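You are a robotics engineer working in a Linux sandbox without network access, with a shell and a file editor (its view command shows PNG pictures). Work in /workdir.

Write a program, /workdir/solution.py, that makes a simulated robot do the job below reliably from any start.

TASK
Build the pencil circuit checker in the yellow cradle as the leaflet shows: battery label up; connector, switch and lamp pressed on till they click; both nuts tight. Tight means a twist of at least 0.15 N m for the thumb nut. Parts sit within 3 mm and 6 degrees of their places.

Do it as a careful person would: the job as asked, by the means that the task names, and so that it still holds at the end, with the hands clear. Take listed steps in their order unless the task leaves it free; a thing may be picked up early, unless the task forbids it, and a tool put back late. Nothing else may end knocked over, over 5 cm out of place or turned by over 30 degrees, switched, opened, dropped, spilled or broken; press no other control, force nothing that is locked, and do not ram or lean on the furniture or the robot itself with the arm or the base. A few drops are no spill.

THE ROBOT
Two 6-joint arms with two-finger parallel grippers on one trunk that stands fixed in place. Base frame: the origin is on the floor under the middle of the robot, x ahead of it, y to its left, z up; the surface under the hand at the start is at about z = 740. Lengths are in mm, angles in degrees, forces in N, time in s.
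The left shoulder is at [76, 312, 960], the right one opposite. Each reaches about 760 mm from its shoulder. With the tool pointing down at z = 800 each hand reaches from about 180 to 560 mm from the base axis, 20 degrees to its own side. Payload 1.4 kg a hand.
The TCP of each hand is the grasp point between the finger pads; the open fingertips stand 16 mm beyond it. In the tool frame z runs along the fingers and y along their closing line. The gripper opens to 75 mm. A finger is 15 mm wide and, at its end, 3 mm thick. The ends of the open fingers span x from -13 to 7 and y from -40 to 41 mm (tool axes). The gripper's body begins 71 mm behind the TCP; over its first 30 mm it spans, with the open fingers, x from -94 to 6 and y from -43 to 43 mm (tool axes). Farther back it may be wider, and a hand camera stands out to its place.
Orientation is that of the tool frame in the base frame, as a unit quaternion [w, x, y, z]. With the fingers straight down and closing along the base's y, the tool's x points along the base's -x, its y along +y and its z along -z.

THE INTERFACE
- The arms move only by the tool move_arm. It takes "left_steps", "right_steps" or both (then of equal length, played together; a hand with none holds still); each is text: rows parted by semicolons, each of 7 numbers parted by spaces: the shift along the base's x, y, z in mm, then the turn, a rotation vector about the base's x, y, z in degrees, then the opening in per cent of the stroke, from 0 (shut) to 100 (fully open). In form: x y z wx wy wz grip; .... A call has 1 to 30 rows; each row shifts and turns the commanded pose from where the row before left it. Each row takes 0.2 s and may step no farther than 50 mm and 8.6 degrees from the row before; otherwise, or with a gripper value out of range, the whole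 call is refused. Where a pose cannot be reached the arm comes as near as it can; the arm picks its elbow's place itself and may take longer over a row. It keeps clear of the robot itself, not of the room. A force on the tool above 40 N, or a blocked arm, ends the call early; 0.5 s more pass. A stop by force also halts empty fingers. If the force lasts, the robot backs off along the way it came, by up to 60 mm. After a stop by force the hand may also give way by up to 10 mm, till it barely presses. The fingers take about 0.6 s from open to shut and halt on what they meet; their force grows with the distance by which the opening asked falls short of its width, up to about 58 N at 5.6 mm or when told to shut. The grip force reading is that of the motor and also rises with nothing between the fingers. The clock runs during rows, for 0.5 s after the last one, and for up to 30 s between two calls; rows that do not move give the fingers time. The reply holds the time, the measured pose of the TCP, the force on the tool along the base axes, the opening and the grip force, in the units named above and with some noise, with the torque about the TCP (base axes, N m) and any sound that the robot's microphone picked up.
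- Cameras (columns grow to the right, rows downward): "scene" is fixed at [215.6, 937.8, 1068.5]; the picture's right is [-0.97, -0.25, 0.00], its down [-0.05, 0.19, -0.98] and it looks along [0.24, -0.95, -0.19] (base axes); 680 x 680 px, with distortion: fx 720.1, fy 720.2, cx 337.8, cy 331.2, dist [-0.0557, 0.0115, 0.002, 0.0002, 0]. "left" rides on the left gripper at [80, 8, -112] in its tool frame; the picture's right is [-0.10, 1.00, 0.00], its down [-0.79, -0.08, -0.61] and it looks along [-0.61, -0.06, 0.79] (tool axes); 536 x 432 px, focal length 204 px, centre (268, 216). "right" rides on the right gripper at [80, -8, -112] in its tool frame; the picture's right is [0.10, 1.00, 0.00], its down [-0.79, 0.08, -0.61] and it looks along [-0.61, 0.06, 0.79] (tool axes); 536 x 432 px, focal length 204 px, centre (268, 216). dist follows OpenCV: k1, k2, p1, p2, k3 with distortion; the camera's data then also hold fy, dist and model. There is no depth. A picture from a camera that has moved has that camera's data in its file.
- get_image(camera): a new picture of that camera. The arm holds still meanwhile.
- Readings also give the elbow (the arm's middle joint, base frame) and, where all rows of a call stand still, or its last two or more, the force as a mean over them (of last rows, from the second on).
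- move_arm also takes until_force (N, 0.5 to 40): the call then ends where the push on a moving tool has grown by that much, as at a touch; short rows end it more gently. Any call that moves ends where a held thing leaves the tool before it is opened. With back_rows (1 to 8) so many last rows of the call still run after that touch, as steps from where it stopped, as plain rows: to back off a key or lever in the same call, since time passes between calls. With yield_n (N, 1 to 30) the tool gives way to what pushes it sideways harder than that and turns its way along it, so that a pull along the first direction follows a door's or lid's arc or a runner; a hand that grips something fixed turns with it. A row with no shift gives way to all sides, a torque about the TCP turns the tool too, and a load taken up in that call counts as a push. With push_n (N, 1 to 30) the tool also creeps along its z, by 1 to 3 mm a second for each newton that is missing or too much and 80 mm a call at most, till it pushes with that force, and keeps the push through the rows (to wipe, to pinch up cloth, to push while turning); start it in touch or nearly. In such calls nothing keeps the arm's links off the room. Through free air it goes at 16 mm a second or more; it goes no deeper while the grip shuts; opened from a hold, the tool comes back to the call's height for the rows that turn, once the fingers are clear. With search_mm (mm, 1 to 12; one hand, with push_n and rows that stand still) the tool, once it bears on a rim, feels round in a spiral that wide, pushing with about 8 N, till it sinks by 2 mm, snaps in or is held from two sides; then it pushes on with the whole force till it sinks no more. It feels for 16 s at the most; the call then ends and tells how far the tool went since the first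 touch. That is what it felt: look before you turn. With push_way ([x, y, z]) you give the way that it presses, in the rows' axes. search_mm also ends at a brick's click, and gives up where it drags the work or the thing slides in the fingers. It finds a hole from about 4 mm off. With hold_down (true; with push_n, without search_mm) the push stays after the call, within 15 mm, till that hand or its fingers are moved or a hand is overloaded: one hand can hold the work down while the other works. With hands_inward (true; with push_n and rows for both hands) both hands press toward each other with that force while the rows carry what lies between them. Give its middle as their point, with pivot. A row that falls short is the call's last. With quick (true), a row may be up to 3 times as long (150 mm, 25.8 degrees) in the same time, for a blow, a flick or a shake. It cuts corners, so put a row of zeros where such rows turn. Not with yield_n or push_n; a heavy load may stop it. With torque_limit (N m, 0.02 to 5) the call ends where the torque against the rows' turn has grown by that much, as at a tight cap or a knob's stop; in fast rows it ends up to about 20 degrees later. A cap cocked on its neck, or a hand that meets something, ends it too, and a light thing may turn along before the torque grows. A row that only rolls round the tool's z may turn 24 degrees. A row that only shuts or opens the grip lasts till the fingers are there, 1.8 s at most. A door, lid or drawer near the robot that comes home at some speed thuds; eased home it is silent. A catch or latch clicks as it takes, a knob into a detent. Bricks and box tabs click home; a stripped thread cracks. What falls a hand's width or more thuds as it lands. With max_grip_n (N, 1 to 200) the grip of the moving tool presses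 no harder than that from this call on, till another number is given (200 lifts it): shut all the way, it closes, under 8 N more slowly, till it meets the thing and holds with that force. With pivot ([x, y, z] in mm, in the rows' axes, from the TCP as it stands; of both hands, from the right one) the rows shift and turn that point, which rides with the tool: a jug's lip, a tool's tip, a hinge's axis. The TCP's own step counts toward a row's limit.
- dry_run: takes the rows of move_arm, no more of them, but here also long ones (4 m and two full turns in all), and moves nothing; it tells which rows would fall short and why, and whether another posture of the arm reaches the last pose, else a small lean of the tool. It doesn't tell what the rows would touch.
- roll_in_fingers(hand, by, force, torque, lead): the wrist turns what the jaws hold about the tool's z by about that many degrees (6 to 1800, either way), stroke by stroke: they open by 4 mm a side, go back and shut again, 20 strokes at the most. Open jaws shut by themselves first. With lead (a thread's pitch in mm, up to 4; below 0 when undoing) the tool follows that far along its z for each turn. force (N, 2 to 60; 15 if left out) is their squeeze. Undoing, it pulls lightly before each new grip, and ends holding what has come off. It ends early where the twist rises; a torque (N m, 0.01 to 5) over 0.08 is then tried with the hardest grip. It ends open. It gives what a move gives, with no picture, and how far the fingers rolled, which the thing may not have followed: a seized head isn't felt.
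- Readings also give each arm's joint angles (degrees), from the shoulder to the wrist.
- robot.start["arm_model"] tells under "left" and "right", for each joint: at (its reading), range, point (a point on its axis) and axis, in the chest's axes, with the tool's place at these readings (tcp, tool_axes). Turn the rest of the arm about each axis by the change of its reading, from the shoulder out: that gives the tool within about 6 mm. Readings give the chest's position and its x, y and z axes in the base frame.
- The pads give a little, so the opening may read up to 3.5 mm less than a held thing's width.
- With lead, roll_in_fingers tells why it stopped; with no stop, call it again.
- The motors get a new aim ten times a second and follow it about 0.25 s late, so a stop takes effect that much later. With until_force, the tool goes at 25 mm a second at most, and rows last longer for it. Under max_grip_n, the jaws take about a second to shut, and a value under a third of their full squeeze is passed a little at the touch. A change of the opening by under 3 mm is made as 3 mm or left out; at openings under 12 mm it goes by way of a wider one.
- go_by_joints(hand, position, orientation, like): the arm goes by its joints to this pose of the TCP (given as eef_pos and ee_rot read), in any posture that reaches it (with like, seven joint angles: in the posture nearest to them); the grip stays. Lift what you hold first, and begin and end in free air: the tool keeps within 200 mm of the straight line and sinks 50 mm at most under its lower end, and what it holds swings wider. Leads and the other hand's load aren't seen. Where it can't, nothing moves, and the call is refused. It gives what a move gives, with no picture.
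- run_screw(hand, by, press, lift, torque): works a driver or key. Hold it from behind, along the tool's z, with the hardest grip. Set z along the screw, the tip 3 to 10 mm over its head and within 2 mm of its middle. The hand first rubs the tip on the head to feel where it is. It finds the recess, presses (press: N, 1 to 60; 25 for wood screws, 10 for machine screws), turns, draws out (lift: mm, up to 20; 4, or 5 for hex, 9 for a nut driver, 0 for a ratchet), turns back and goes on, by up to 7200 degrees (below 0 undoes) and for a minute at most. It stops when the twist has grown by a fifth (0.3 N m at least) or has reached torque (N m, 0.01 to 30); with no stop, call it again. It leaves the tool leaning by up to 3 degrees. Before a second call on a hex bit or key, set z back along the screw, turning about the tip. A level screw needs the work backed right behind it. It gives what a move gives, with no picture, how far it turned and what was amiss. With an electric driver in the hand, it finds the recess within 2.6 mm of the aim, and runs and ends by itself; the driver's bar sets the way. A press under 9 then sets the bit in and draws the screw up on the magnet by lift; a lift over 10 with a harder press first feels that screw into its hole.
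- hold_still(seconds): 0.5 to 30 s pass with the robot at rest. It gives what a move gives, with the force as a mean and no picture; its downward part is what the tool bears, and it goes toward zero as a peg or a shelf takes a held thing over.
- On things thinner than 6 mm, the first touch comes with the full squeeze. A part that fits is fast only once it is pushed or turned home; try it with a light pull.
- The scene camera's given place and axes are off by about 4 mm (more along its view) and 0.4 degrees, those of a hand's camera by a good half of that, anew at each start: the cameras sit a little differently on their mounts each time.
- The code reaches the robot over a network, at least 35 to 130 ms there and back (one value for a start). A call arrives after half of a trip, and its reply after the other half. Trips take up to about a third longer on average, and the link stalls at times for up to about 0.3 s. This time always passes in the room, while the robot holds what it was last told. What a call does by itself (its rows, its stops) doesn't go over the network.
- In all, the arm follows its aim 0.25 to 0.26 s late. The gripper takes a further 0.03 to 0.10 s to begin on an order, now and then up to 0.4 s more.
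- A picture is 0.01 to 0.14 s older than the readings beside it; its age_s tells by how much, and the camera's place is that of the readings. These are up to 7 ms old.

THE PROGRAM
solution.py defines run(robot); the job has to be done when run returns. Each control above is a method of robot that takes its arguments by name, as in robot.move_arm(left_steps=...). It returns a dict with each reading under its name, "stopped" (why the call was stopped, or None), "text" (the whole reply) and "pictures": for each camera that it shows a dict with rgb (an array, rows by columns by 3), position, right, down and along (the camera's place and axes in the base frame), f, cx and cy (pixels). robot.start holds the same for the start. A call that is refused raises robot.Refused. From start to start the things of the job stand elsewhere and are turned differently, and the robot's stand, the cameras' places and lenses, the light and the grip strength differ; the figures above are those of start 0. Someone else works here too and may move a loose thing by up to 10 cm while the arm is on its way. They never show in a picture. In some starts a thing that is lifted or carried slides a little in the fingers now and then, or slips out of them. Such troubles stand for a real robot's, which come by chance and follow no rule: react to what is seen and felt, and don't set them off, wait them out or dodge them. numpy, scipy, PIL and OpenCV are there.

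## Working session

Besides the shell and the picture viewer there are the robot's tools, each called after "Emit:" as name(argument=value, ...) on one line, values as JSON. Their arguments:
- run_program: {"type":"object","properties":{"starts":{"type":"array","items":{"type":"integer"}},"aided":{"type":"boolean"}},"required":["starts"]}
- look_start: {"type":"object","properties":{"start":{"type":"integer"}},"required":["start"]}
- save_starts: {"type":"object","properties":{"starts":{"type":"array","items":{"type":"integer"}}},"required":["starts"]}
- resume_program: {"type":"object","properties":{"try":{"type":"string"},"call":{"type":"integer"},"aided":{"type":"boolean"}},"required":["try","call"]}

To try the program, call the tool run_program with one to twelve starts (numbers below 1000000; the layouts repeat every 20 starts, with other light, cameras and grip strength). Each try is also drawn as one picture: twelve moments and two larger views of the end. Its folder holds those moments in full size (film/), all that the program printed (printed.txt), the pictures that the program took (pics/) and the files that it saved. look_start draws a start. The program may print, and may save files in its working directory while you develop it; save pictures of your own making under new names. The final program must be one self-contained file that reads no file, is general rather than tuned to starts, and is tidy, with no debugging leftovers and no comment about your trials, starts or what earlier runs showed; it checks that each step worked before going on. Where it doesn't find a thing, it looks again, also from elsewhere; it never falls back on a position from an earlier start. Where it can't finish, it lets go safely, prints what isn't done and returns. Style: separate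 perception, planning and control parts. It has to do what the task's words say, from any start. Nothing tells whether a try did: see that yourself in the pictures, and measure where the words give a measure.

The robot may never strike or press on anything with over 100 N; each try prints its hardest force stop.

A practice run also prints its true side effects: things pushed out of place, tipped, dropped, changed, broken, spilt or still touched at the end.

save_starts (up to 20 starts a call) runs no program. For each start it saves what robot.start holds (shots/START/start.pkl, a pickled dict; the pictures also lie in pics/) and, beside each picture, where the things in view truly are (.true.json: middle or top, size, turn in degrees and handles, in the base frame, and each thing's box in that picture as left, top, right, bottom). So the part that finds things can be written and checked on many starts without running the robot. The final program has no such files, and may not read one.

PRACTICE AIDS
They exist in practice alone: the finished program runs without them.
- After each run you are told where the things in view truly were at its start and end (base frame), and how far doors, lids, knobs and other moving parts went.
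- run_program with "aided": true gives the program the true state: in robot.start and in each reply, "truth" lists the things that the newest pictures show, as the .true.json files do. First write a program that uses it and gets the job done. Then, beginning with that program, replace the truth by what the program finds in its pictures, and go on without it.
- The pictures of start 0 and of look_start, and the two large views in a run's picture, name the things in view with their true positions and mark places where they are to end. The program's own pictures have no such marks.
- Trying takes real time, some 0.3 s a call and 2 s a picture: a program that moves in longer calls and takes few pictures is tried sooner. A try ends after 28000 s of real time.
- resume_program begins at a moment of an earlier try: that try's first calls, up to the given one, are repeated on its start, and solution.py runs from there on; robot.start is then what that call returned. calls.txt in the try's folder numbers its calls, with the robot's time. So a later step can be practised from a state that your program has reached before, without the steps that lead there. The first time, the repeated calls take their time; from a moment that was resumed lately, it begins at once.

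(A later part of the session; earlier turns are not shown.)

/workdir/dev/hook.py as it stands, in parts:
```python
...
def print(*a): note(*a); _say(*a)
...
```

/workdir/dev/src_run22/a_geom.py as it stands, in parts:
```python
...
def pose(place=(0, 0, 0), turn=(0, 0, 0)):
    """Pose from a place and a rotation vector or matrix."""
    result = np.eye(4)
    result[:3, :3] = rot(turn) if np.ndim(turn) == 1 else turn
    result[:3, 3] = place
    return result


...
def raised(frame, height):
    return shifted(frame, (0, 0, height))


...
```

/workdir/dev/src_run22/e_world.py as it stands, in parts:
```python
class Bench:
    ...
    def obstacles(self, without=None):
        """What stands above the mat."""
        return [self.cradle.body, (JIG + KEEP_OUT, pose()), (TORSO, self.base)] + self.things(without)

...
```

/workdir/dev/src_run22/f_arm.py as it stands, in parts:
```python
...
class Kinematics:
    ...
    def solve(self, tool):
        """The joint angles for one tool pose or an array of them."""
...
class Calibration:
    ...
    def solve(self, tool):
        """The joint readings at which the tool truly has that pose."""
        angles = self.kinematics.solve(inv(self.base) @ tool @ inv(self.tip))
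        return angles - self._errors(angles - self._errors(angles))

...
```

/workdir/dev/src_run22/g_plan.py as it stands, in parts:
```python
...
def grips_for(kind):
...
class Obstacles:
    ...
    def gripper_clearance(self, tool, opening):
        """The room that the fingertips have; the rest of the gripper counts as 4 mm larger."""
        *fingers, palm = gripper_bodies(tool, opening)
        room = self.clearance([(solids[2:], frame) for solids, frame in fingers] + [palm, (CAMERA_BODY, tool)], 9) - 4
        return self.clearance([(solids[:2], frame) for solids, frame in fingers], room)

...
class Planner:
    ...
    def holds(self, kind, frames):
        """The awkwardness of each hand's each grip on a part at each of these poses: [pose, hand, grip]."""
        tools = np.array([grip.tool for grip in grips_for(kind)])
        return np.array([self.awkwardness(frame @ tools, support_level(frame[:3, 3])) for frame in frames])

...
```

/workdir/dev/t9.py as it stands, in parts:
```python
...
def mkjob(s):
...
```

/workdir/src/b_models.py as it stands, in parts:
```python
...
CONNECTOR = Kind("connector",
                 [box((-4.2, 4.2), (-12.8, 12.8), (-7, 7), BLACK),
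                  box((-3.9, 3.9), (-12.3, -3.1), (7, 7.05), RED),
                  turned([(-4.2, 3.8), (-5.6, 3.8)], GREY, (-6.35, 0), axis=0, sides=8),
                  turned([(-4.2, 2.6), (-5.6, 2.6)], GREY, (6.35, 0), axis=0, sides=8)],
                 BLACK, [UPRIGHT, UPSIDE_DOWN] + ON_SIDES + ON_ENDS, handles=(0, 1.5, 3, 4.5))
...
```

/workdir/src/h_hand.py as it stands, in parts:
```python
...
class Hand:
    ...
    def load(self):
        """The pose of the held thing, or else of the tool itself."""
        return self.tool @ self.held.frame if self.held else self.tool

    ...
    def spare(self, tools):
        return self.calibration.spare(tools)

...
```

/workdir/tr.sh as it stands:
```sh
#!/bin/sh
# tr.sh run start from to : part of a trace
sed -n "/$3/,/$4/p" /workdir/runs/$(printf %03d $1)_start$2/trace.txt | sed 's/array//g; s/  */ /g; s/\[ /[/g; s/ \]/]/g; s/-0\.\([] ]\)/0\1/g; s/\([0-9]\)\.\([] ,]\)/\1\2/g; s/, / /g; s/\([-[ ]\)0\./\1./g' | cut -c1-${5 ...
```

Emit:
run_program(starts=[203,205,220,221,222,224,230,232,236,226], aided=true)

```text
start 203: the program ran to its end; ended at 382 s after 221 calls; force stops 0; side effects: none; picture: runs/024_start203/film.png
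truly, at the start (base frame, mm): kit battery middle [524.0, 160.0, 761.0], turned -90.0 degrees; probe pencil middle [473.0, 80.0, 769.0], turned -1.0 degrees; probe pencil middle [473.0, 30.0, 769.0], turned -1.0 degrees; clamp bar middle [523.0, -2.0, 756.0], turned -49.0 degrees; clamp bar middle [456.0, -187.0, 756.0], turned -92.0 degrees; battery connector middle [425.0, 160.0, 759.0], turned -90.0 degrees; thumb nut middle [369.0, -181.0, 759.0], turned -32.0 degrees; thumb nut middle [339.0, -275.0, 759.0], turned 166.0 degrees; plug-in switch middle [645.0, -353.0, 750.0], turned -94.0 degrees; plug-in lamp middle [479.0, -361.0, 767.0], turned 141.0 degrees; grey school sock middle [362.0, 464.0, 748.0], its own corners (two of the hem, then the upper outer ends) [[397.0, 606.0, 749.0], [296.0, 470.0, 749.0], [372.0, 312.0, 750.0], [421.0, 340.0, 751.0]], the middle of its top edge [366.0, 492.0, 745.0], 100% lying open; sock tray middle [400.0, 463.0, 746.0], turned -90.0 degrees; grey school sock middle [446.0, 464.0, 748.0], its own corners (two of the hem, then the upper outer ends) [[481.0, 606.0, 749.0], [380.0, 470.0, 749.0], [456.0, 312.0, 750.0], [505.0, 340.0, 751.0]], the middle of its top edge [450.0, 492.0, 745.0], 100% lying open; checker cradle middle [454.0, -95.0, 773.0], turned -90.0 degrees; green work board middle [475.0, -95.0, 755.0], turned -90.0 degrees; pink wiping cloth middle [626.0, 409.0, 766.0], its own corners [[660.0, 321.0, 753.0], [649.0, 391.0, 745.0], [591.0, 531.0, 786.0], [664.0, 350.0, 777.0]], 24% lying open
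truly, at the end (base frame, mm): kit battery middle [473.0, -95.0, 766.0], turned -90.0 degrees; probe pencil middle [473.0, 80.0, 769.0], turned 4.0 degrees; probe pencil middle [473.0, 30.0, 769.0], turned 4.0 degrees; clamp bar middle [524.0, -2.0, 756.0], turned -49.0 degrees; clamp bar middle [456.0, -187.0, 756.0], turned -92.0 degrees; battery connector middle [503.0, -95.0, 766.0], turned -90.0 degrees; thumb nut middle [369.0, -181.0, 759.0], turned -32.0 degrees; thumb nut middle [339.0, -275.0, 759.0], turned 166.0 degrees; plug-in switch middle [645.0, -353.0, 750.0], turned -94.0 degrees; plug-in lamp middle [479.0, -361.0, 767.0], turned 141.0 degrees; grey school sock middle [362.0, 464.0, 748.0], its own corners (two of the hem, then the upper outer ends) [[397.0, 606.0, 749.0], [296.0, 470.0, 749.0], [372.0, 312.0, 750.0], [421.0, 340.0, 751.0]], the middle of its top edge [366.0, 492.0, 745.0], 100% lying open; sock tray middle [400.0, 463.0, 746.0], turned -90.0 degrees; grey school sock middle [446.0, 464.0, 748.0], its own corners (two of the hem, then the upper outer ends) [[481.0, 606.0, 749.0], [380.0, 470.0, 749.0], [456.0, 312.0, 750.0], [505.0, 340.0, 751.0]], the middle of its top edge [450.0, 492.0, 745.0], 100% lying open; pink wiping cloth middle [626.0, 409.0, 766.0], its own corners [[660.0, 321.0, 753.0], [649.0, 391.0, 745.0], [591.0, 531.0, 786.0], [664.0, 350.0, 777.0]], 24% lying open; washing tray middle [645.0, 463.0, 757.0], turned -90.0 degrees; checker cradle middle [454.0, -95.0, 773.0], turned -90.0 degrees
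connector: stopped in row 13 (left hand): the held thing left the tool; the commanded pose is now the measured one
The circuit checker is built.

start 205: the program ran to its end; ended at 210 s after 115 calls; force stops 0; side effects: none; picture: runs/024_start205/film.png
truly, at the start (base frame, mm): kit battery middle [424.0, 260.0, 761.0], turned -90.0 degrees; probe pencil middle [373.0, 180.0, 769.0], turned 0.0 degrees; probe pencil middle [373.0, 130.0, 769.0], turned 0.0 degrees; clamp bar middle [446.0, -95.0, 756.0], turned -102.0 degrees; clamp bar middle [451.0, 148.0, 756.0], turned 179.0 degrees; battery connector middle [325.0, 260.0, 759.0], turned -90.0 degrees; thumb nut middle [279.0, -108.0, 759.0], turned 6.0 degrees; thumb nut middle [310.0, -160.0, 759.0], turned 90.0 degrees; plug-in switch middle [288.0, -283.0, 765.0], turned -1.0 degrees; plug-in lamp middle [490.0, -293.0, 767.0], turned -32.0 degrees; checker cradle middle [353.0, 5.0, 773.0], turned -90.0 degrees; green work board middle [375.0, 5.0, 755.0], turned -90.0 degrees; circuit checker leaflet middle [681.0, -16.0, 873.0], turned -95.0 degrees
truly, at the end (base frame, mm): kit battery middle [374.0, 6.0, 766.0], turned -90.0 degrees; probe pencil middle [373.0, 180.0, 769.0], turned 5.0 degrees; probe pencil middle [373.0, 130.0, 769.0], turned 5.0 degrees; clamp bar middle [446.0, -95.0, 756.0], turned -102.0 degrees; clamp bar middle [451.0, 148.0, 756.0], turned 179.0 degrees; battery connector middle [403.0, 6.0, 766.0], turned -90.0 degrees; thumb nut middle [279.0, -108.0, 759.0], turned 6.0 degrees; thumb nut middle [310.0, -160.0, 759.0], turned 90.0 degrees; plug-in switch middle [288.0, -283.0, 765.0], turned -1.0 degrees; plug-in lamp middle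 [490.0, -293.0, 767.0], turned -32.0 degrees; grey school sock middle [262.0, 564.0, 748.0], its own corners (two of the hem, then the upper outer ends) [[297.0, 705.0, 749.0], [196.0, 570.0, 749.0], [272.0, 412.0, 750.0], [321.0, 440.0, 751.0]], the middle of its top edge [267.0, 592.0, 745.0], 100% lying open; grey school sock middle [346.0, 564.0, 748.0], its own corners (two of the hem, then the upper outer ends) [[381.0, 705.0, 749.0], [280.0, 570.0, 749.0], [356.0, 412.0, 750.0], [405.0, 440.0, 751.0]], the middle of its top edge [351.0, 592.0, 745.0], 100% lying open; sock tray middle [300.0, 563.0, 746.0], turned -90.0 degrees; washing tray middle [545.0, 563.0, 757.0], turned -90.0 degrees; shirt tub middle [590.0, -605.0, 775.0], turned 0.0 degrees; orange t-shirt middle [609.0, -591.0, 779.0], its own corners (two of the hem, then the upper outer ends) [[669.0, -567.0, 745.0], [618.0, -614.0, 745.0], [501.0, -581.0, 745.0], [584.0, -552.0, 745.0]], the middle of its top edge [593.0, -569.0, 820.0], 17% lying open
The circuit checker is built.

start 220: the program ran to its end; ended at 244 s after 157 calls; force stops 0; side effects: none; picture: runs/024_start220/film.png
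truly, at the start (base frame, mm): kit battery middle [574.0, 310.0, 761.0], turned -90.0 degrees; probe pencil middle [523.0, 230.0, 769.0], turned 0.0 degrees; probe pencil middle [523.0, 180.0, 769.0], turned 0.0 degrees; clamp bar middle [608.0, 148.0, 756.0], turned -160.0 degrees; clamp bar middle [571.0, -27.0, 756.0], turned 120.0 degrees; battery connector middle [475.0, 310.0, 759.0], turned -90.0 degrees; thumb nut middle [379.0, -13.0, 759.0], turned -135.0 degrees; thumb nut middle [390.0, -134.0, 759.0], turned 63.0 degrees; plug-in switch middle [441.0, -254.0, 765.0], turned 122.0 degrees; plug-in lamp middle [572.0, -270.0, 767.0], turned -27.0 degrees; grey school sock middle [412.0, 614.0, 748.0], its own corners (two of the hem, then the upper outer ends) [[447.0, 756.0, 749.0], [346.0, 620.0, 749.0], [422.0, 462.0, 750.0], [471.0, 490.0, 751.0]], the middle of its top edge [416.0, 642.0, 745.0], 100% lying open; sock tray middle [450.0, 613.0, 746.0], turned -90.0 degrees; grey school sock middle [496.0, 614.0, 748.0], its own corners (two of the hem, then the upper outer ends) [[531.0, 756.0, 749.0], [430.0, 620.0, 749.0], [506.0, 462.0, 750.0], [555.0, 490.0, 751.0]], the middle of its top edge [500.0, 642.0, 745.0], 100% lying open; checker cradle middle [503.0, 55.0, 773.0], turned -90.0 degrees; green work board middle [525.0, 55.0, 755.0], turned -90.0 degrees
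truly, at the end (base frame, mm): kit battery middle [524.0, 55.0, 766.0], turned -91.0 degrees; probe pencil middle [523.0, 230.0, 769.0], turned 4.0 degrees; probe pencil middle [523.0, 180.0, 769.0], turned 4.0 degrees; clamp bar middle [608.0, 148.0, 756.0], turned -160.0 degrees; clamp bar middle [571.0, -27.0, 756.0], turned 120.0 degrees; battery connector middle [553.0, 54.0, 766.0], turned -91.0 degrees; thumb nut middle [379.0, -13.0, 759.0], turned -135.0 degrees; thumb nut middle [390.0, -134.0, 759.0], turned 63.0 degrees; plug-in switch middle [441.0, -254.0, 765.0], turned 122.0 degrees; plug-in lamp middle [572.0, -270.0, 767.0], turned -27.0 degrees; grey school sock middle [412.0, 614.0, 748.0], its own corners (two of the hem, then the upper outer ends) [[447.0, 756.0, 749.0], [346.0, 620.0, 749.0], [422.0, 462.0, 750.0], [471.0, 490.0, 751.0]], the middle of its top edge [416.0, 642.0, 745.0], 100% lying open; sock tray middle [450.0, 613.0, 746.0], turned -90.0 degrees; grey school sock middle [496.0, 614.0, 748.0], its own corners (two of the hem, then the upper outer ends) [[531.0, 756.0, 749.0], [430.0, 620.0, 749.0], [506.0, 462.0, 750.0], [555.0, 490.0, 751.0]], the middle of its top edge [500.0, 642.0, 745.0], 100% lying open
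The circuit checker is built.

start 221: the program ran to its end; ended at 322 s after 201 calls; force stops 0; side effects: none; picture: runs/024_start221/film.png
truly, at the start (base frame, mm): kit battery middle [474.0, 210.0, 761.0], turned -90.0 degrees; probe pencil middle [423.0, 130.0, 769.0], turned -6.0 degrees; probe pencil middle [423.0, 80.0, 769.0], turned -6.0 degrees; clamp bar middle [552.0, -90.0, 756.0], turned 104.0 degrees; clamp bar middle [506.0, 115.0, 756.0], turned -170.0 degrees; battery connector middle [375.0, 210.0, 759.0], turned -90.0 degrees; thumb nut middle [557.0, 19.0, 759.0], turned 63.0 degrees; thumb nut middle [360.0, -210.0, 759.0], turned 90.0 degrees; plug-in switch middle [526.0, -267.0, 765.0], turned 137.0 degrees; plug-in lamp middle [348.0, -358.0, 767.0], turned 167.0 degrees; checker cradle middle [403.0, -45.0, 773.0], turned -90.0 degrees; green work board middle [425.0, -45.0, 755.0], turned -90.0 degrees; grey school sock middle [312.0, 514.0, 748.0], its own corners (two of the hem, then the upper outer ends) [[347.0, 655.0, 749.0], [246.0, 520.0, 749.0], [322.0, 362.0, 750.0], [371.0, 390.0, 751.0]], the middle of its top edge [317.0, 542.0, 745.0], 100% lying open
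truly, at the end (base frame, mm): kit battery middle [424.0, -45.0, 766.0], turned -90.0 degrees; probe pencil middle [423.0, 130.0, 769.0], turned 3.0 degrees; probe pencil middle [423.0, 80.0, 769.0], turned 3.0 degrees; clamp bar middle [552.0, -90.0, 756.0], turned 104.0 degrees; clamp bar middle [506.0, 115.0, 756.0], turned -170.0 degrees; battery connector middle [453.0, -45.0, 766.0], turned -90.0 degrees; thumb nut middle [557.0, 19.0, 759.0], turned 63.0 degrees; thumb nut middle [360.0, -210.0, 759.0], turned 90.0 degrees; plug-in switch middle [526.0, -267.0, 765.0], turned 137.0 degrees; plug-in lamp middle [348.0, -358.0, 767.0], turned 167.0 degrees; sock tray middle [350.0, 513.0, 746.0], turned -90.0 degrees; grey school sock middle [396.0, 514.0, 748.0], its own corners (two of the hem, then the upper outer ends) [[431.0, 655.0, 749.0], [330.0, 520.0, 749.0], [406.0, 362.0, 750.0], [455.0, 390.0, 751.0]], the middle of its top edge [401.0, 542.0, 745.0], 100% lying open; washing tray middle [595.0, 513.0, 757.0], turned -90.0 degrees; checker cradle middle [404.0, -45.0, 773.0], turned -90.0 degrees
The circuit checker is built.

start 222: the program ran to its end; ended at 236 s after 136 calls; force stops 0; side effects: none; picture: runs/024_start222/film.png
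truly, at the start (base frame, mm): kit battery middle [524.0, 260.0, 761.0], turned -90.0 degrees; probe pencil middle [473.0, 180.0, 769.0], turned -1.0 degrees; probe pencil middle [473.0, 130.0, 769.0], turned -1.0 degrees; clamp bar middle [594.0, -45.0, 756.0], turned 148.0 degrees; clamp bar middle [598.0, 38.0, 756.0], turned 51.0 degrees; battery connector middle [425.0, 260.0, 759.0], turned -90.0 degrees; thumb nut middle [330.0, -51.0, 759.0], turned 55.0 degrees; thumb nut middle [368.0, -151.0, 759.0], turned 146.0 degrees; plug-in switch middle [619.0, -216.0, 765.0], turned -12.0 degrees; plug-in lamp middle [554.0, -263.0, 767.0], turned 25.0 degrees; grey school sock middle [362.0, 564.0, 748.0], its own corners (two of the hem, then the upper outer ends) [[397.0, 705.0, 749.0], [296.0, 570.0, 749.0], [372.0, 412.0, 750.0], [421.0, 440.0, 751.0]], the middle of its top edge [367.0, 592.0, 745.0], 100% lying open; sock tray middle [400.0, 563.0, 746.0], turned -90.0 degrees; grey school sock middle [446.0, 564.0, 748.0], its own corners (two of the hem, then the upper outer ends) [[481.0, 705.0, 749.0], [380.0, 570.0, 749.0], [456.0, 412.0, 750.0], [505.0, 440.0, 751.0]], the middle of its top edge [451.0, 592.0, 745.0], 100% lying open; pink wiping cloth middle [626.0, 508.0, 766.0], its own corners [[661.0, 420.0, 753.0], [649.0, 491.0, 745.0], [591.0, 631.0, 786.0], [664.0, 449.0, 777.0]], 24% lying open
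truly, at the end (base frame, mm): kit battery middle [474.0, 5.0, 766.0], turned -90.0 degrees; probe pencil middle [473.0, 180.0, 769.0], turned 4.0 degrees; probe pencil middle [473.0, 130.0, 769.0], turned 4.0 degrees; clamp bar middle [594.0, -45.0, 756.0], turned 148.0 degrees; clamp bar middle [598.0, 38.0, 756.0], turned 51.0 degrees; battery connector middle [504.0, 5.0, 766.0], turned -90.0 degrees; thumb nut middle [330.0, -51.0, 759.0], turned 55.0 degrees; thumb nut middle [368.0, -151.0, 759.0], turned 146.0 degrees; plug-in switch middle [619.0, -216.0, 765.0], turned -12.0 degrees; plug-in lamp middle [554.0, -263.0, 767.0], turned 25.0 degrees; grey school sock middle [362.0, 564.0, 748.0], its own corners (two of the hem, then the upper outer ends) [[397.0, 705.0, 749.0], [296.0, 570.0, 749.0], [372.0, 412.0, 750.0], [421.0, 440.0, 751.0]], the middle of its top edge [367.0, 592.0, 745.0], 100% lying open; sock tray middle [400.0, 563.0, 746.0], turned -90.0 degrees; grey school sock middle [446.0, 564.0, 748.0], its own corners (two of the hem, then the upper outer ends) [[481.0, 705.0, 749.0], [380.0, 570.0, 749.0], [456.0, 412.0, 750.0], [505.0, 440.0, 751.0]], the middle of its top edge [451.0, 592.0, 745.0], 100% lying open; pink wiping cloth middle [626.0, 508.0, 766.0], its own corners [[661.0, 420.0, 753.0], [649.0, 491.0, 745.0], [591.0, 631.0, 786.0], [664.0, 449.0, 777.0]], 24% lying open
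The circuit checker is built.

start 224: the program ran to its end; ended at 232 s after 140 calls; force stops 0; side effects: none; picture: runs/024_start224/film.png
truly, at the start (base frame, mm): kit battery middle [474.0, 160.0, 761.0], turned -90.0 degrees; probe pencil middle [423.0, 80.0, 769.0], turned 0.0 degrees; probe pencil middle [423.0, 30.0, 769.0], turned 0.0 degrees; clamp bar middle [556.0, -96.0, 756.0], turned -67.0 degrees; clamp bar middle [414.0, -227.0, 756.0], turned -68.0 degrees; battery connector middle [375.0, 160.0, 759.0], turned -90.0 degrees; thumb nut middle [360.0, -200.0, 759.0], turned 90.0 degrees; thumb nut middle [339.0, -259.0, 759.0], turned -23.0 degrees; plug-in switch middle [396.0, -395.0, 765.0], turned -13.0 degrees; plug-in lamp middle [301.0, -316.0, 767.0], turned 76.0 degrees; checker cradle middle [403.0, -95.0, 773.0], turned -90.0 degrees; green work board middle [425.0, -95.0, 755.0], turned -90.0 degrees
truly, at the end (base frame, mm): kit battery middle [424.0, -96.0, 766.0], turned -90.0 degrees; probe pencil middle [423.0, 80.0, 769.0], turned 5.0 degrees; probe pencil middle [423.0, 30.0, 769.0], turned 5.0 degrees; clamp bar middle [556.0, -96.0, 756.0], turned -67.0 degrees; clamp bar middle [414.0, -227.0, 756.0], turned -68.0 degrees; battery connector middle [453.0, -96.0, 766.0], turned -90.0 degrees; thumb nut middle [360.0, -200.0, 759.0], turned 90.0 degrees; thumb nut middle [339.0, -259.0, 759.0], turned -23.0 degrees; plug-in switch middle [396.0, -395.0, 765.0], turned -13.0 degrees; plug-in lamp middle [301.0, -316.0, 767.0], turned 76.0 degrees; grey school sock middle [312.0, 464.0, 748.0], its own corners (two of the hem, then the upper outer ends) [[347.0, 605.0, 749.0], [246.0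, 470.0, 749.0], [322.0, 312.0, 750.0], [371.0, 340.0, 751.0]], the middle of its top edge [317.0, 492.0, 745.0], 100% lying open; sock tray middle [350.0, 463.0, 746.0], turned -90.0 degrees; grey school sock middle [396.0, 464.0, 748.0], its own corners (two of the hem, then the upper outer ends) [[431.0, 605.0, 749.0], [330.0, 470.0, 749.0], [406.0, 312.0, 750.0], [455.0, 340.0, 751.0]], the middle of its top edge [401.0, 492.0, 745.0], 100% lying open; pink wiping cloth middle [576.0, 408.0, 766.0], its own corners [[611.0, 320.0, 753.0], [599.0, 391.0, 745.0], [541.0, 531.0, 786.0], [614.0, 349.0, 777.0]], 24% lying open; washing tray middle [595.0, 463.0, 757.0], turned -90.0 degrees; checker cradle middle [404.0, -95.0, 773.0], turned -90.0 degrees
The circuit checker is built.

start 230: the program ran to its end; ended at 225 s after 139 calls; force stops 0; side effects: none; picture: runs/024_start230/film.png
truly, at the start (base frame, mm): kit battery middle [424.0, 360.0, 761.0], turned -90.0 degrees; probe pencil middle [373.0, 280.0, 769.0], turned -3.0 degrees; probe pencil middle [373.0, 230.0, 769.0], turned -3.0 degrees; clamp bar middle [436.0, 9.0, 756.0], turned 41.0 degrees; clamp bar middle [277.0, 5.0, 756.0], turned -67.0 degrees; battery connector middle [325.0, 360.0, 759.0], turned -90.0 degrees; thumb nut middle [432.0, 167.0, 759.0], turned -175.0 degrees; thumb nut middle [334.0, -63.0, 759.0], turned 75.0 degrees; plug-in switch middle [237.0, -154.0, 765.0], turned -87.0 degrees; plug-in lamp middle [256.0, -190.0, 767.0], turned -45.0 degrees; checker cradle middle [353.0, 105.0, 773.0], turned -90.0 degrees; green work board middle [375.0, 105.0, 755.0], turned -90.0 degrees; circuit checker leaflet middle [669.0, 36.0, 873.0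], turned -94.0 degrees
truly, at the end (base frame, mm): kit battery middle [373.0, 106.0, 766.0], turned -90.0 degrees; probe pencil middle [373.0, 280.0, 769.0], turned 3.0 degrees; probe pencil middle [373.0, 230.0, 769.0], turned 3.0 degrees; clamp bar middle [436.0, 9.0, 756.0], turned 41.0 degrees; clamp bar middle [277.0, 5.0, 756.0], turned -67.0 degrees; battery connector middle [403.0, 106.0, 766.0], turned -90.0 degrees; thumb nut middle [432.0, 167.0, 759.0], turned -175.0 degrees; thumb nut middle [334.0, -63.0, 759.0], turned 75.0 degrees; plug-in switch middle [237.0, -154.0, 765.0], turned -87.0 degrees; plug-in lamp middle [256.0, -190.0, 767.0], turned -45.0 degrees; sock tray middle [300.0, 663.0, 746.0], turned -90.0 degrees; pink wiping cloth middle [526.0, 609.0, 766.0], its own corners [[560.0, 521.0, 753.0], [549.0, 591.0, 745.0], [491.0, 731.0, 786.0], [564.0, 549.0, 777.0]], 24% lying open; checker cradle middle [353.0, 106.0, 773.0], turned -90.0 degrees; green work board middle [375.0, 105.0, 755.0], turned -90.0 degrees; shirt tub middle [590.0, -505.0, 775.0], turned 0.0 degrees; orange t-shirt middle [609.0, -491.0, 779.0], its own corners (two of the hem, then the upper outer ends) [[669.0, -466.0, 745.0], [618.0, -514.0, 745.0], [501.0, -480.0, 745.0], [584.0, -452.0, 745.0]], the middle of its top edge [593.0, -469.0, 820.0], 17% lying open
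The circuit checker is built.

start 232: the program ran to its end; ended at 692 s after 311 calls; force stops 0; side effects: none; picture: runs/024_start232/film.png
truly, at the start (base frame, mm): kit battery middle [374.0, 310.0, 761.0], turned -90.0 degrees; probe pencil middle [323.0, 230.0, 769.0], turned 0.0 degrees; probe pencil middle [323.0, 180.0, 769.0], turned 0.0 degrees; clamp bar middle [371.0, 131.0, 756.0], turned 16.0 degrees; clamp bar middle [426.0, 60.0, 756.0], turned -95.0 degrees; battery connector middle [275.0, 310.0, 759.0], turned -90.0 degrees; thumb nut middle [219.0, -81.0, 759.0], turned 22.0 degrees; thumb nut middle [344.0, -106.0, 759.0], turned -15.0 degrees; plug-in switch middle [428.0, -210.0, 765.0], turned 131.0 degrees; plug-in lamp middle [471.0, -188.0, 767.0], turned -150.0 degrees; checker cradle middle [303.0, 55.0, 773.0], turned -90.0 degrees; green work board middle [325.0, 55.0, 755.0], turned -90.0 degrees; circuit checker leaflet middle [636.0, 21.0, 873.0], turned -94.0 degrees
truly, at the end (base frame, mm): kit battery middle [322.0, 55.0, 766.0], turned -89.0 degrees; probe pencil middle [323.0, 230.0, 769.0], turned 5.0 degrees; probe pencil middle [323.0, 180.0, 769.0], turned 5.0 degrees; clamp bar middle [371.0, 131.0, 756.0], turned 16.0 degrees; clamp bar middle [426.0, 60.0, 756.0], turned -95.0 degrees; battery connector middle [196.0, 345.0, 759.0], turned -88.0 degrees; thumb nut middle [219.0, -81.0, 759.0], turned 22.0 degrees; thumb nut middle [344.0, -106.0, 759.0], turned -15.0 degrees; plug-in switch middle [428.0, -210.0, 765.0], turned 131.0 degrees; plug-in lamp middle [471.0, -188.0, 767.0], turned -150.0 degrees; grey school sock middle [296.0, 614.0, 748.0], its own corners (two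 of the hem, then the upper outer ends) [[331.0, 756.0, 749.0], [230.0, 620.0, 749.0], [306.0, 462.0, 750.0], [355.0, 490.0, 751.0]], the middle of its top edge [300.0, 642.0, 745.0], 100% lying open; sock tray middle [250.0, 613.0, 746.0], turned -90.0 degrees; pink wiping cloth middle [476.0, 559.0, 766.0], its own corners [[510.0, 471.0, 753.0], [499.0, 541.0, 745.0], [441.0, 681.0, 786.0], [514.0, 499.0, 777.0]], 24% lying open; shirt tub middle [540.0, -555.0, 775.0], turned 0.0 degrees; orange t-shirt middle [559.0, -541.0, 779.0], its own corners (two of the hem, then the upper outer ends) [[619.0, -517.0, 745.0], [568.0, -564.0, 745.0], [451.0, -530.0, 745.0], [535.0, -502.0, 745.0]], the middle of its top edge [543.0, -519.0, 820.0], 17% lying open; washing tray middle [495.0, 613.0, 757.0], turned -90.0 degrees
connector: the connector is not where it was
connector: no connector is to be found
connector: no connector is to be found
connector: no hand can take it
connector: no hand can take it
connector: no hand can take it
connector: no hand can take it
Stopped: the connector could not be fitted.  Not done: connector

start 236: the program ran to its end; ended at 260 s after 158 calls; force stops 0; side effects: none; picture: runs/024_start236/film.png
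truly, at the start (base frame, mm): kit battery middle [424.0, 160.0, 761.0], turned -90.0 degrees; probe pencil middle [373.0, 80.0, 769.0], turned 1.0 degrees; probe pencil middle [373.0, 30.0, 769.0], turned 1.0 degrees; clamp bar middle [479.0, -174.0, 756.0], turned 36.0 degrees; clamp bar middle [389.0, -185.0, 756.0], turned 68.0 degrees; battery connector middle [325.0, 160.0, 759.0], turned -90.0 degrees; thumb nut middle [240.0, -204.0, 759.0], turned -99.0 degrees; thumb nut middle [338.0, -262.0, 759.0], turned 124.0 degrees; plug-in switch middle [395.0, -354.0, 765.0], turned 29.0 degrees; plug-in lamp middle [498.0, -385.0, 767.0], turned 36.0 degrees; checker cradle middle [353.0, -95.0, 773.0], turned -90.0 degrees; green work board middle [375.0, -95.0, 755.0], turned -90.0 degrees; circuit checker leaflet middle [676.0, -137.0, 873.0], turned -100.0 degrees
truly, at the end (base frame, mm): kit battery middle [373.0, -95.0, 766.0], turned -90.0 degrees; probe pencil middle [373.0, 80.0, 769.0], turned 6.0 degrees; probe pencil middle [373.0, 30.0, 769.0], turned 6.0 degrees; clamp bar middle [479.0, -174.0, 756.0], turned 36.0 degrees; clamp bar middle [389.0, -185.0, 756.0], turned 68.0 degrees; battery connector middle [403.0, -95.0, 766.0], turned -90.0 degrees; thumb nut middle [240.0, -204.0, 759.0], turned -99.0 degrees; thumb nut middle [338.0, -262.0, 759.0], turned 124.0 degrees; plug-in switch middle [395.0, -354.0, 765.0], turned 29.0 degrees; plug-in lamp middle [498.0, -385.0, 767.0], turned 36.0 degrees; grey school sock middle [262.0, 464.0, 748.0], its own corners (two of the hem, then the upper outer ends) [[297.0, 605.0, 749.0], [196.0, 470.0, 749.0], [272.0, 312.0, 750.0], [321.0, 340.0, 751.0]], the middle of its top edge [267.0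, 492.0, 745.0], 100% lying open; sock tray middle [300.0, 463.0, 746.0], turned -90.0 degrees; grey school sock middle [346.0, 464.0, 748.0], its own corners (two of the hem, then the upper outer ends) [[381.0, 605.0, 749.0], [280.0, 470.0, 749.0], [356.0, 312.0, 750.0], [405.0, 340.0, 751.0]], the middle of its top edge [351.0, 492.0, 745.0], 100% lying open; pink wiping cloth middle [526.0, 408.0, 766.0], its own corners [[561.0, 320.0, 753.0], [549.0, 391.0, 745.0], [491.0, 531.0, 786.0], [564.0, 349.0, 777.0]], 24% lying open; washing tray middle [545.0, 463.0, 757.0], turned -90.0 degrees; checker cradle middle [353.0, -95.0, 773.0], turned -90.0 degrees
The circuit checker is built.

start 226: the program ran to its end; ended at 287 s after 169 calls; force stops 0; side effects: none; picture: runs/024_start226/film.png
truly, at the start (base frame, mm): kit battery middle [474.0, 260.0, 761.0], turned -90.0 degrees; probe pencil middle [423.0, 180.0, 769.0], turned -2.0 degrees; probe pencil middle [423.0, 130.0, 769.0], turned -2.0 degrees; clamp bar middle [558.0, 45.0, 756.0], turned -77.0 degrees; clamp bar middle [514.0, -69.0, 756.0], turned -26.0 degrees; battery connector middle [375.0, 260.0, 759.0], turned -90.0 degrees; thumb nut middle [281.0, 36.0, 759.0], turned 85.0 degrees; thumb nut middle [280.0, -171.0, 759.0], turned -114.0 degrees; plug-in switch middle [454.0, -320.0, 765.0], turned 93.0 degrees; plug-in lamp middle [521.0, -244.0, 767.0], turned -42.0 degrees; checker cradle middle [403.0, 5.0, 773.0], turned -90.0 degrees; green work board middle [425.0, 5.0, 755.0], turned -90.0 degrees
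truly, at the end (base frame, mm): kit battery middle [423.0, 5.0, 766.0], turned -90.0 degrees; probe pencil middle [423.0, 180.0, 769.0], turned 3.0 degrees; probe pencil middle [423.0, 130.0, 769.0], turned 3.0 degrees; clamp bar middle [558.0, 45.0, 756.0], turned -77.0 degrees; clamp bar middle [514.0, -69.0, 756.0], turned -26.0 degrees; battery connector middle [453.0, 5.0, 766.0], turned -90.0 degrees; thumb nut middle [281.0, 36.0, 759.0], turned 85.0 degrees; thumb nut middle [280.0, -171.0, 759.0], turned -114.0 degrees; plug-in switch middle [454.0, -320.0, 765.0], turned 93.0 degrees; plug-in lamp middle [521.0, -244.0, 767.0], turned -42.0 degrees; grey school sock middle [312.0, 564.0, 748.0], its own corners (two of the hem, then the upper outer ends) [[347.0, 706.0, 749.0], [246.0, 570.0, 749.0], [322.0, 412.0, 750.0], [371.0, 440.0, 751.0]], the middle of its top edge [316.0, 592.0, 745.0], 100% lying open; sock tray middle [350.0, 563.0, 746.0], turned -90.0 degrees; grey school sock middle [396.0, 564.0, 748.0], its own corners (two of the hem, then the upper outer ends) [[431.0, 706.0, 749.0], [330.0, 570.0, 749.0], [406.0, 412.0, 750.0], [455.0, 440.0, 751.0]], the middle of its top edge [400.0, 592.0, 745.0], 100% lying open; pink wiping cloth middle [576.0, 509.0, 766.0], its own corners [[610.0, 421.0, 753.0], [599.0, 491.0, 745.0], [541.0, 631.0, 786.0], [614.0, 449.0, 777.0]], 24% lying open; washing tray middle [595.0, 563.0, 757.0], turned -90.0 degrees
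The circuit checker is built.
```

```bash
cd /workdir && cat > dev/snap.py <<'E'
import glob,re,sys,pickle,numpy as np
num=lambda s:[float(x) for x in re.findall(r'-?\d+\.?\d*(?:e-?\d+)?',s)]
for d in sorted(glob.glob(f'/workdir/runs/{int(sys.argv[1]):03d}_*')):
    V={e['n']:e['truth'] for e in pickle.load(open(d+'/log.pkl','rb')) if e['kind']=='view' and e['truth']}
    bx=next(t['centre'][0] for tr in V.values() for t in tr if 'work board' in t['name'])
    T=open(d+'/trace.txt').read().split('\n'); out=[]; on=False; n=0
    for i,l in enumerate(T):
        if ' look ' in l: n=int(num(l)[0])
        con=[t['centre'][0]-bx for t in V.get(n,[]) if 'connector' in t['name']]
        if 'FITTED connector' in l: out.append('yaw %.1f %s'%(num(l)[5],l.split()[-1][0]))
        if 'SABO' in l: out.append('S'+l[-1]); on=True
        if l.startswith('  pinch'): out.append('| pinch %s con %s'%(l.split()[1][0],con)); on=True
        if on and 'lowered' in l: out.append('%.1f/%.1f'%(-num(l)[1],num(l)[0]+num(l)[-1]))
        if on and 'CAUGHT' in l: out.append('C')
        if on and 'press' in l: out.append('p%s'%con)
        if on and 'max_grip_n' in l: out.append('w'+l.split(' w ')[1].split()[0]+('*' if 'snap' in l else ''))
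        if l.startswith('STEP'): on=False
    print(d[-3:],*out)
E
python3 dev/snap.py 24;  ./tr.sh 24 232 "STEP connector" "NEVER" 150 | grep -v "#\|seat\|weights" | grep -v "found.* \.[0-8]. " | head -50
```

```text
203 yaw 3.4 F S1 0.1/11.8 0.3/8.4 1.2/3.5 2.6/3.2 3.7/2.7 C | pinch r con [29.0] -0.2/11.9 -0.3/8.0 -0.0/3.6 0.4/0.6 w57.4*
205 yaw 1.8 F S0 | pinch l con [28.0] 0.1/11.5 0.1/7.2 -0.0/3.6 -0.1/1.3 w57.0*
220 yaw 1.9 F S1 0.7/13.1 0.4/7.1 2.7/3.8 3.2/3.8 3.4/3.7 C | pinch l con [31.0] -0.1/11.0 0.5/7.3 0.1/3.7 -0.1/1.4 w57.5*
221 yaw 0.4 F S1 0.1/12.1 -0.8/6.2 1.4/3.6 2.5/3.3 3.6/3.0 C | pinch r con [32.0] -0.2/11.9 0.7/9.1 -0.0/4.0 0.7/3.2 0.7/3.1 C w24.8 p[28.0] p[28.0] | pinch r con [29.0] 0.1/11.8 0.1/6.5 -0.1/3.3 -0.1/0.5 w57.5*
222 yaw 0.4 F S0 | pinch l con [30.0] -0.8/12.5 -0.5/8.6 -0.3/5.2 -0.2/2.2 -0.1/1.7 w57.3*
224 yaw -0.6 F S1 0.7/11.7 -0.6/7.7 -0.2/3.9 1.3/3.5 3.3/2.9 C | pinch r con [30.0] 0.1/11.8 0.1/8.6 0.4/3.7 0.1/0.8 w57.4*
226 yaw 0.4 F S2 -0.2/11.4 0.3/7.4 2.6/4.9 3.6/4.5 3.6/4.6 C w24.8 p[28.0] p[28.0] | pinch l con [28.0] 0.5/13.2 -0.4/6.9 -0.3/4.7 -0.4/2.8 -0.3/1.7 w57.6*
230 yaw 1.0 F S1 0.5/11.7 0.5/7.3 2.8/3.2 2.9/3.0 3.0/2.9 C | pinch l con [30.0] 0.1/11.8 0.3/7.4 0.3/4.0 -0.2/1.3 w57.5*
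232
236 yaw -0.6 F S2 -0.0/11.1 -0.2/6.8 0.8/4.3 3.2/3.4 3.3/3.4 C w24.8 p[28.0] p[28.0] | pinch r con [29.0] 0.7/11.9 0.0/8.1 -0.4/4.0 -0.6/1.5 w57.1*
STEP connector
 found connector 1.40 [-49.95 255.22 7] [0 0 1] -0
STEP connector
 plan connector True 16.9 ('left' 'open 39/26' ([0  0  14.2]) 'pick z,x' ([0 -0 -1]) ([-1 0 0]) 'put' ([28.34 .09 14.1]) ([0 0 1]) ([0 0 -1]) ([-1 -0 
 recheck [-1.16 -.16 .55] .20 -.99
connector: the connector is not where it was
STEP connector
 found connector 1.45 [-128.68 290.36 7] [0 0 1] 1
 found connector 1.49 [-128.58 290.37 7] [0 0 1] 1
 found connector 1.32 [-128.58 289.8 7] [0 0 1] 2
 found connector 1.48 [-128.76 290.36 7] [0 0 1] 1
 found connector 1.27 [-134.69 287.7 7] [0 0 1] 56
connector: no connector is to be found
STEP connector
 found connector 1.44 [-128.73 290.36 7] [0 0 1] 1
 found connector 1.45 [-128.75 290.41 7] [0 0 1] 2
 found connector .90 [271.25 -23.86 -6.4] [1 0 0] -160
 found connector 1.32 [-128.71 290.91 7] [0 0 1] 2
 found connector 1.48 [-128.68 290.31 7] [0 0 1] 1
 found connector 1.36 [-137.07 292.61 5.6] [1 0 0] 99
connector: no connector is to be found
STEP connector
 found connector 1.46 [-128.7 290.38 7] [0 0 1] 1
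 found connector 1.49 [-128.72 290.37 7] [0 0 1] 2
 found connector 1.35 [-128.54 289.46 7] [0 0 1] 2
 found connector 1.46 [-128.76 290.33 7] [0 0 1] 1
 found connector .91 [291.52 -44.15 -4.95] [0 0 -1] 18
STEP connector
 plan connector True inf None
 plan connector False inf None
connector: no hand can take it
STEP connector
STEP connector
 plan connector True inf None
 plan connector False inf None
connector: no hand can take it
STEP connector
STEP connector
 plan connector True inf None
 plan connector False inf None
connector: no hand can take it
STEP connector
STEP connector
 plan connector True inf None
 plan connector False inf None
connector: no hand can take it
Stopped: the connector could not be fitted. Not done: connector
```

```bash
cd /workdir && export OMP_NUM_THREADS=1; cat > /tmp/r1.py <<'E'
import sys
sys.argv=['x']
__name__='m'
exec(open('/workdir/dev/t9.py').read())
note=lambda *a:None
j=mkjob(12); b,c=j.steps[:2]
print(j.hands[0].kinematics.limits, j.hands[0].kinematics.points)
t=[t for t in j.bench.loose if t.kind is CONNECTOR][0]; t.frame=pose((-128.7,290.4,7))
G=grips_for(CONNECTOR); H=j.planner.holds(CONNECTOR,[t.frame])[0]
O=Obstacles(j.bench.obstacles(t))
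for side in (0,1):
    h=j.hands[side]; seen=set()
    for i,g in enumerate(G):
        T=t.frame@g.tool
        key=tuple(T[:3,[0,2]].round(2).ravel())
        if T[2,2]<-.4 and key not in seen and h.spare(T)>-3:
            seen.add(key); print(side,T[:3,2],T[:3,0],'%.1f %.1f'%(h.spare(T),h.spare(raised(T,45))),H[side,i],'%.1f'%O.gripper_clearance(T,g.width+5),h.calibration.solve(T).round())
E
python3 /tmp/r1.py; python3 - <<'E'
import cv2,glob,numpy as np
f=sorted(glob.glob('/workdir/runs/024_start232/film/*'));print([x.split('/')[-1] for x in f])
E
```

```text
[[-148.  173.]
 [ -88.  118.]
 [   2.  175.]
 [ -88.   88.]
 [   2.  178.]
 [-118.  118.]] [[  59.8   299.8   919.  ]
 [  79.81  299.8   959.9 ]
 [  79.76  299.8  1223.92]
 [  19.81  299.8  1468.92]
 [  19.74  299.8  1542.87]
 [  19.74  299.8  1542.87]]
0 [ 0.   -0.38 -0.92] [ 0.    0.92 -0.38] -2.3 -2.3 inf -5.0 [ -28.    2.  158.   31.   70. -120.]
0 [ 0.   -0.26 -0.97] [ 0.    0.97 -0.26] 7.3 7.3 8.599827 -5.0 [ -20.   -3.  162.   26.   76. -111.]
0 [ 0.   -0.13 -0.99] [ 0.    0.99 -0.13] 10.9 16.6 5.559269 -5.0 [ -11.   -5.  164.   23.   83. -101.]
0 [ 0. -0. -1.] [ 0.  1. -0.] 9.6 15.2 5.1163063 -5.0 [ -1.  -5. 165.  19.  90. -91.]
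0 [ 0.    0.13 -0.99] [0.   0.99 0.13] 9.6 14.7 6.0211663 -5.0 [  9.  -1. 165.  17.  97. -81.]
0 [ 0.    0.26 -0.97] [0.   0.97 0.26] 11.0 15.2 6.778836 -5.0 [ 18.   5. 164.  16. 104. -72.]
0 [ 0.    0.38 -0.92] [0.   0.92 0.38] 13.6 16.6 7.702484 -5.0 [ 25.  13. 161.  16. 110. -63.]
0 [ 0.    0.5  -0.87] [0.   0.87 0.5 ] 17.2 18.9 9.042505 -5.0 [ 31.  21. 158.  18. 115. -55.]
0 [ 0.    0.61 -0.79] [0.   0.79 0.61] 21.7 22.0 inf -5.0 [ 36.  30. 153.  21. 120. -48.]
0 [ 0.    0.71 -0.71] [0.   0.71 0.71] 26.9 25.8 inf -5.0 [ 40.  38. 148.  26. 123. -41.]
0 [ 0.    0.79 -0.61] [0.   0.61 0.79] 32.5 30.1 inf -5.0 [ 42.  47. 142.  32. 126. -34.]
0 [ 0.    0.87 -0.5 ] [0.   0.5  0.87] 38.6 34.9 inf -5.0 [ 44.  55. 136.  38. 128. -27.]
0 [ 0.   -0.87 -0.5 ] [ 0.   -0.5   0.87] 28.8 22.7 inf -5.0 [-59.  60. 117.  59.  63.  17.]
0 [ 0.   -0.79 -0.61] [ 0.   -0.61  0.79] 35.5 28.1 inf -5.0 [-58.  52. 123.  53.  65.  21.]
0 [ 0.   -0.71 -0.71] [ 0.   -0.71  0.71] 41.9 33.1 inf -5.0 [-56.  44. 129.  46.  67.  25.]
0 [ 0.   -0.61 -0.79] [ 0.   -0.79  0.61] 39.9 37.8 inf -5.0 [-54.  37. 135.  40.  69.  30.]
0 [ 0.   -0.5  -0.87] [ 0.   -0.87  0.5 ] 34.3 35.3 7.914674 -5.0 [-52.  29. 141.  34.  72.  34.]
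0 [ 0.   -0.38 -0.92] [ 0.   -0.92  0.38] 28.8 31.0 6.1648 -5.0 [-49.  22. 146.  29.  75.  39.]
0 [ 0.   -0.26 -0.97] [ 0.   -0.97  0.26] 23.8 26.9 4.836418 -5.0 [-45.  14. 151.  25.  79.  44.]
0 [ 0.   -0.13 -0.99] [ 0.   -0.99  0.13] 19.3 23.3 3.9582973 -5.0 [-40.   7. 156.  22.  84.  50.]
0 [ 0. -0. -1.] [ 0. -1.  0.] 15.4 20.2 3.5591643 -5.0 [-33.   1. 160.  19.  90.  57.]
0 [ 0.    0.13 -0.99] [ 0.   -0.99 -0.13] 12.3 17.8 5.1356397 -5.0 [-26.  -4. 163.  18.  97.  64.]
0 [ 0.    0.26 -0.97] [ 0.   -0.97 -0.26] 10.2 16.0 7.0697923 -5.0 [-17.  -7. 165.  17. 104.  72.]
0 [ 0.    0.38 -0.92] [ 0.   -0.92 -0.38] 9.3 15.2 9.053672 -5.0 [ -7.  -7. 166.  18. 112.  82.]
0 [ 0.    0.5  -0.87] [ 0.   -0.87 -0.5 ] 9.8 15.2 10.793868 -5.0 [  2.  -4. 165.  20. 120.  93.]
0 [ 0.    0.61 -0.79] [ 0.   -0.79 -0.61] 11.8 13.2 12.419361 -5.0 [ 12.   3. 163.  23. 127. 105.]
0 [ 0.    0.71 -0.71] [ 0.   -0.71 -0.71] 0.5 0.5 inf -5.0 [ 20.  11. 160.  28. 132. 117.]
0 [ 0.38  0.   -0.92] [-0.92  0.   -0.38] 0.6 7.8 inf -7.2 [-23. -18. 174.   3.  81. -21.]
0 [ 0.26  0.   -0.97] [-0.97  0.   -0.26] 7.1 13.3 8.774624 -9.3 [-19. -10. 168.   8.  85. -18.]
0 [ 0.13  0.   -0.99] [-0.99  0.   -0.13] 13.8 19.0 4.774043 -52.9 [-16.  -2. 161.  13.  88. -16.]
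0 [ 0.  0. -1.] [-1.  0. -0.] 20.6 24.9 2.9026992 -43.8 [-14.   6. 154.  20.  90. -14.]
0 [-0.13  0.   -0.99] [-0.99  0.    0.13] 27.4 30.9 3.3512673 -26.5 [-13.  14. 148.  26.  92. -13.]
0 [-0.26  0.   -0.97] [-0.97  0.    0.26] 34.3 36.9 4.340005 -7.6 [-11.  21. 141.  33.  93. -11.]
0 [-0.38  0.   -0.92] [-0.92  0.    0.38] 41.2 37.6 5.8667974 5.0 [-11.  29. 134.  40.  94. -10.]
0 [-0.5   0.   -0.87] [-0.87  0.    0.5 ] 41.4 32.0 8.029135 5.0 [-10.  36. 127.  47.  95.  -9.]
0 [-0.61  0.   -0.79] [-0.79  0.    0.61] 34.4 26.2 inf 5.0 [ -9.  44. 120.  54.  96.  -7.]
0 [-0.71  0.   -0.71] [-0.71  0.    0.71] 27.5 20.3 inf 0.9 [ -9.  51. 113.  61.  96.  -6.]
0 [-0.79  0.   -0.61] [-0.61  0.    0.79] 20.5 14.5 inf -2.3 [ -9.  58. 106.  68.  97.  -5.]
0 [-0.87  0.   -0.5 ] [-0.5   0.    0.87] 13.5 8.6 inf -18.3 [ -8.  66. 100.  75.  97.  -4.]
0 [ 0.87  0.   -0.5 ] [0.5  0.   0.87] 12.6 6.1 inf -41.4 [-132.   67.  162.    0.   50.   29.]
0 [ 0.79  0.   -0.61] [0.61 0.   0.79] 4.6 -0.3 inf -42.8 [-125.   58.  170.  -12.   50.   41.]
0 [ 0.71  0.   -0.71] [0.71 0.   0.71] -2.8 -4.7 inf -46.8 [-118.   46.  178.  -18.   52.   53.]
1 [ 0.    0.71 -0.71] [ 0.   -0.71 -0.71] 6.5 5.3 inf -5.0 [ 76.  73.  47.  16.  80. -10.]
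1 [ 0.    0.79 -0.61] [ 0.   -0.61 -0.79] 14.6 14.3 inf -5.0 [76. 67. 63. -2. 79. -9.]
1 [ 0.    0.87 -0.5 ] [ 0.   -0.5  -0.87] 19.8 20.1 inf -5.0 [ 75.  65.  73. -18.  77.  -8.]
['00_0s.png', '01_28s.png', '02_83s.png', '03_108s.png', '04_138s.png', '05_174s.png', '06_215s.png', '07_271s.png', '08_343s.png', '09_426s.png', '10_543s.png', '11_692s.png']
```

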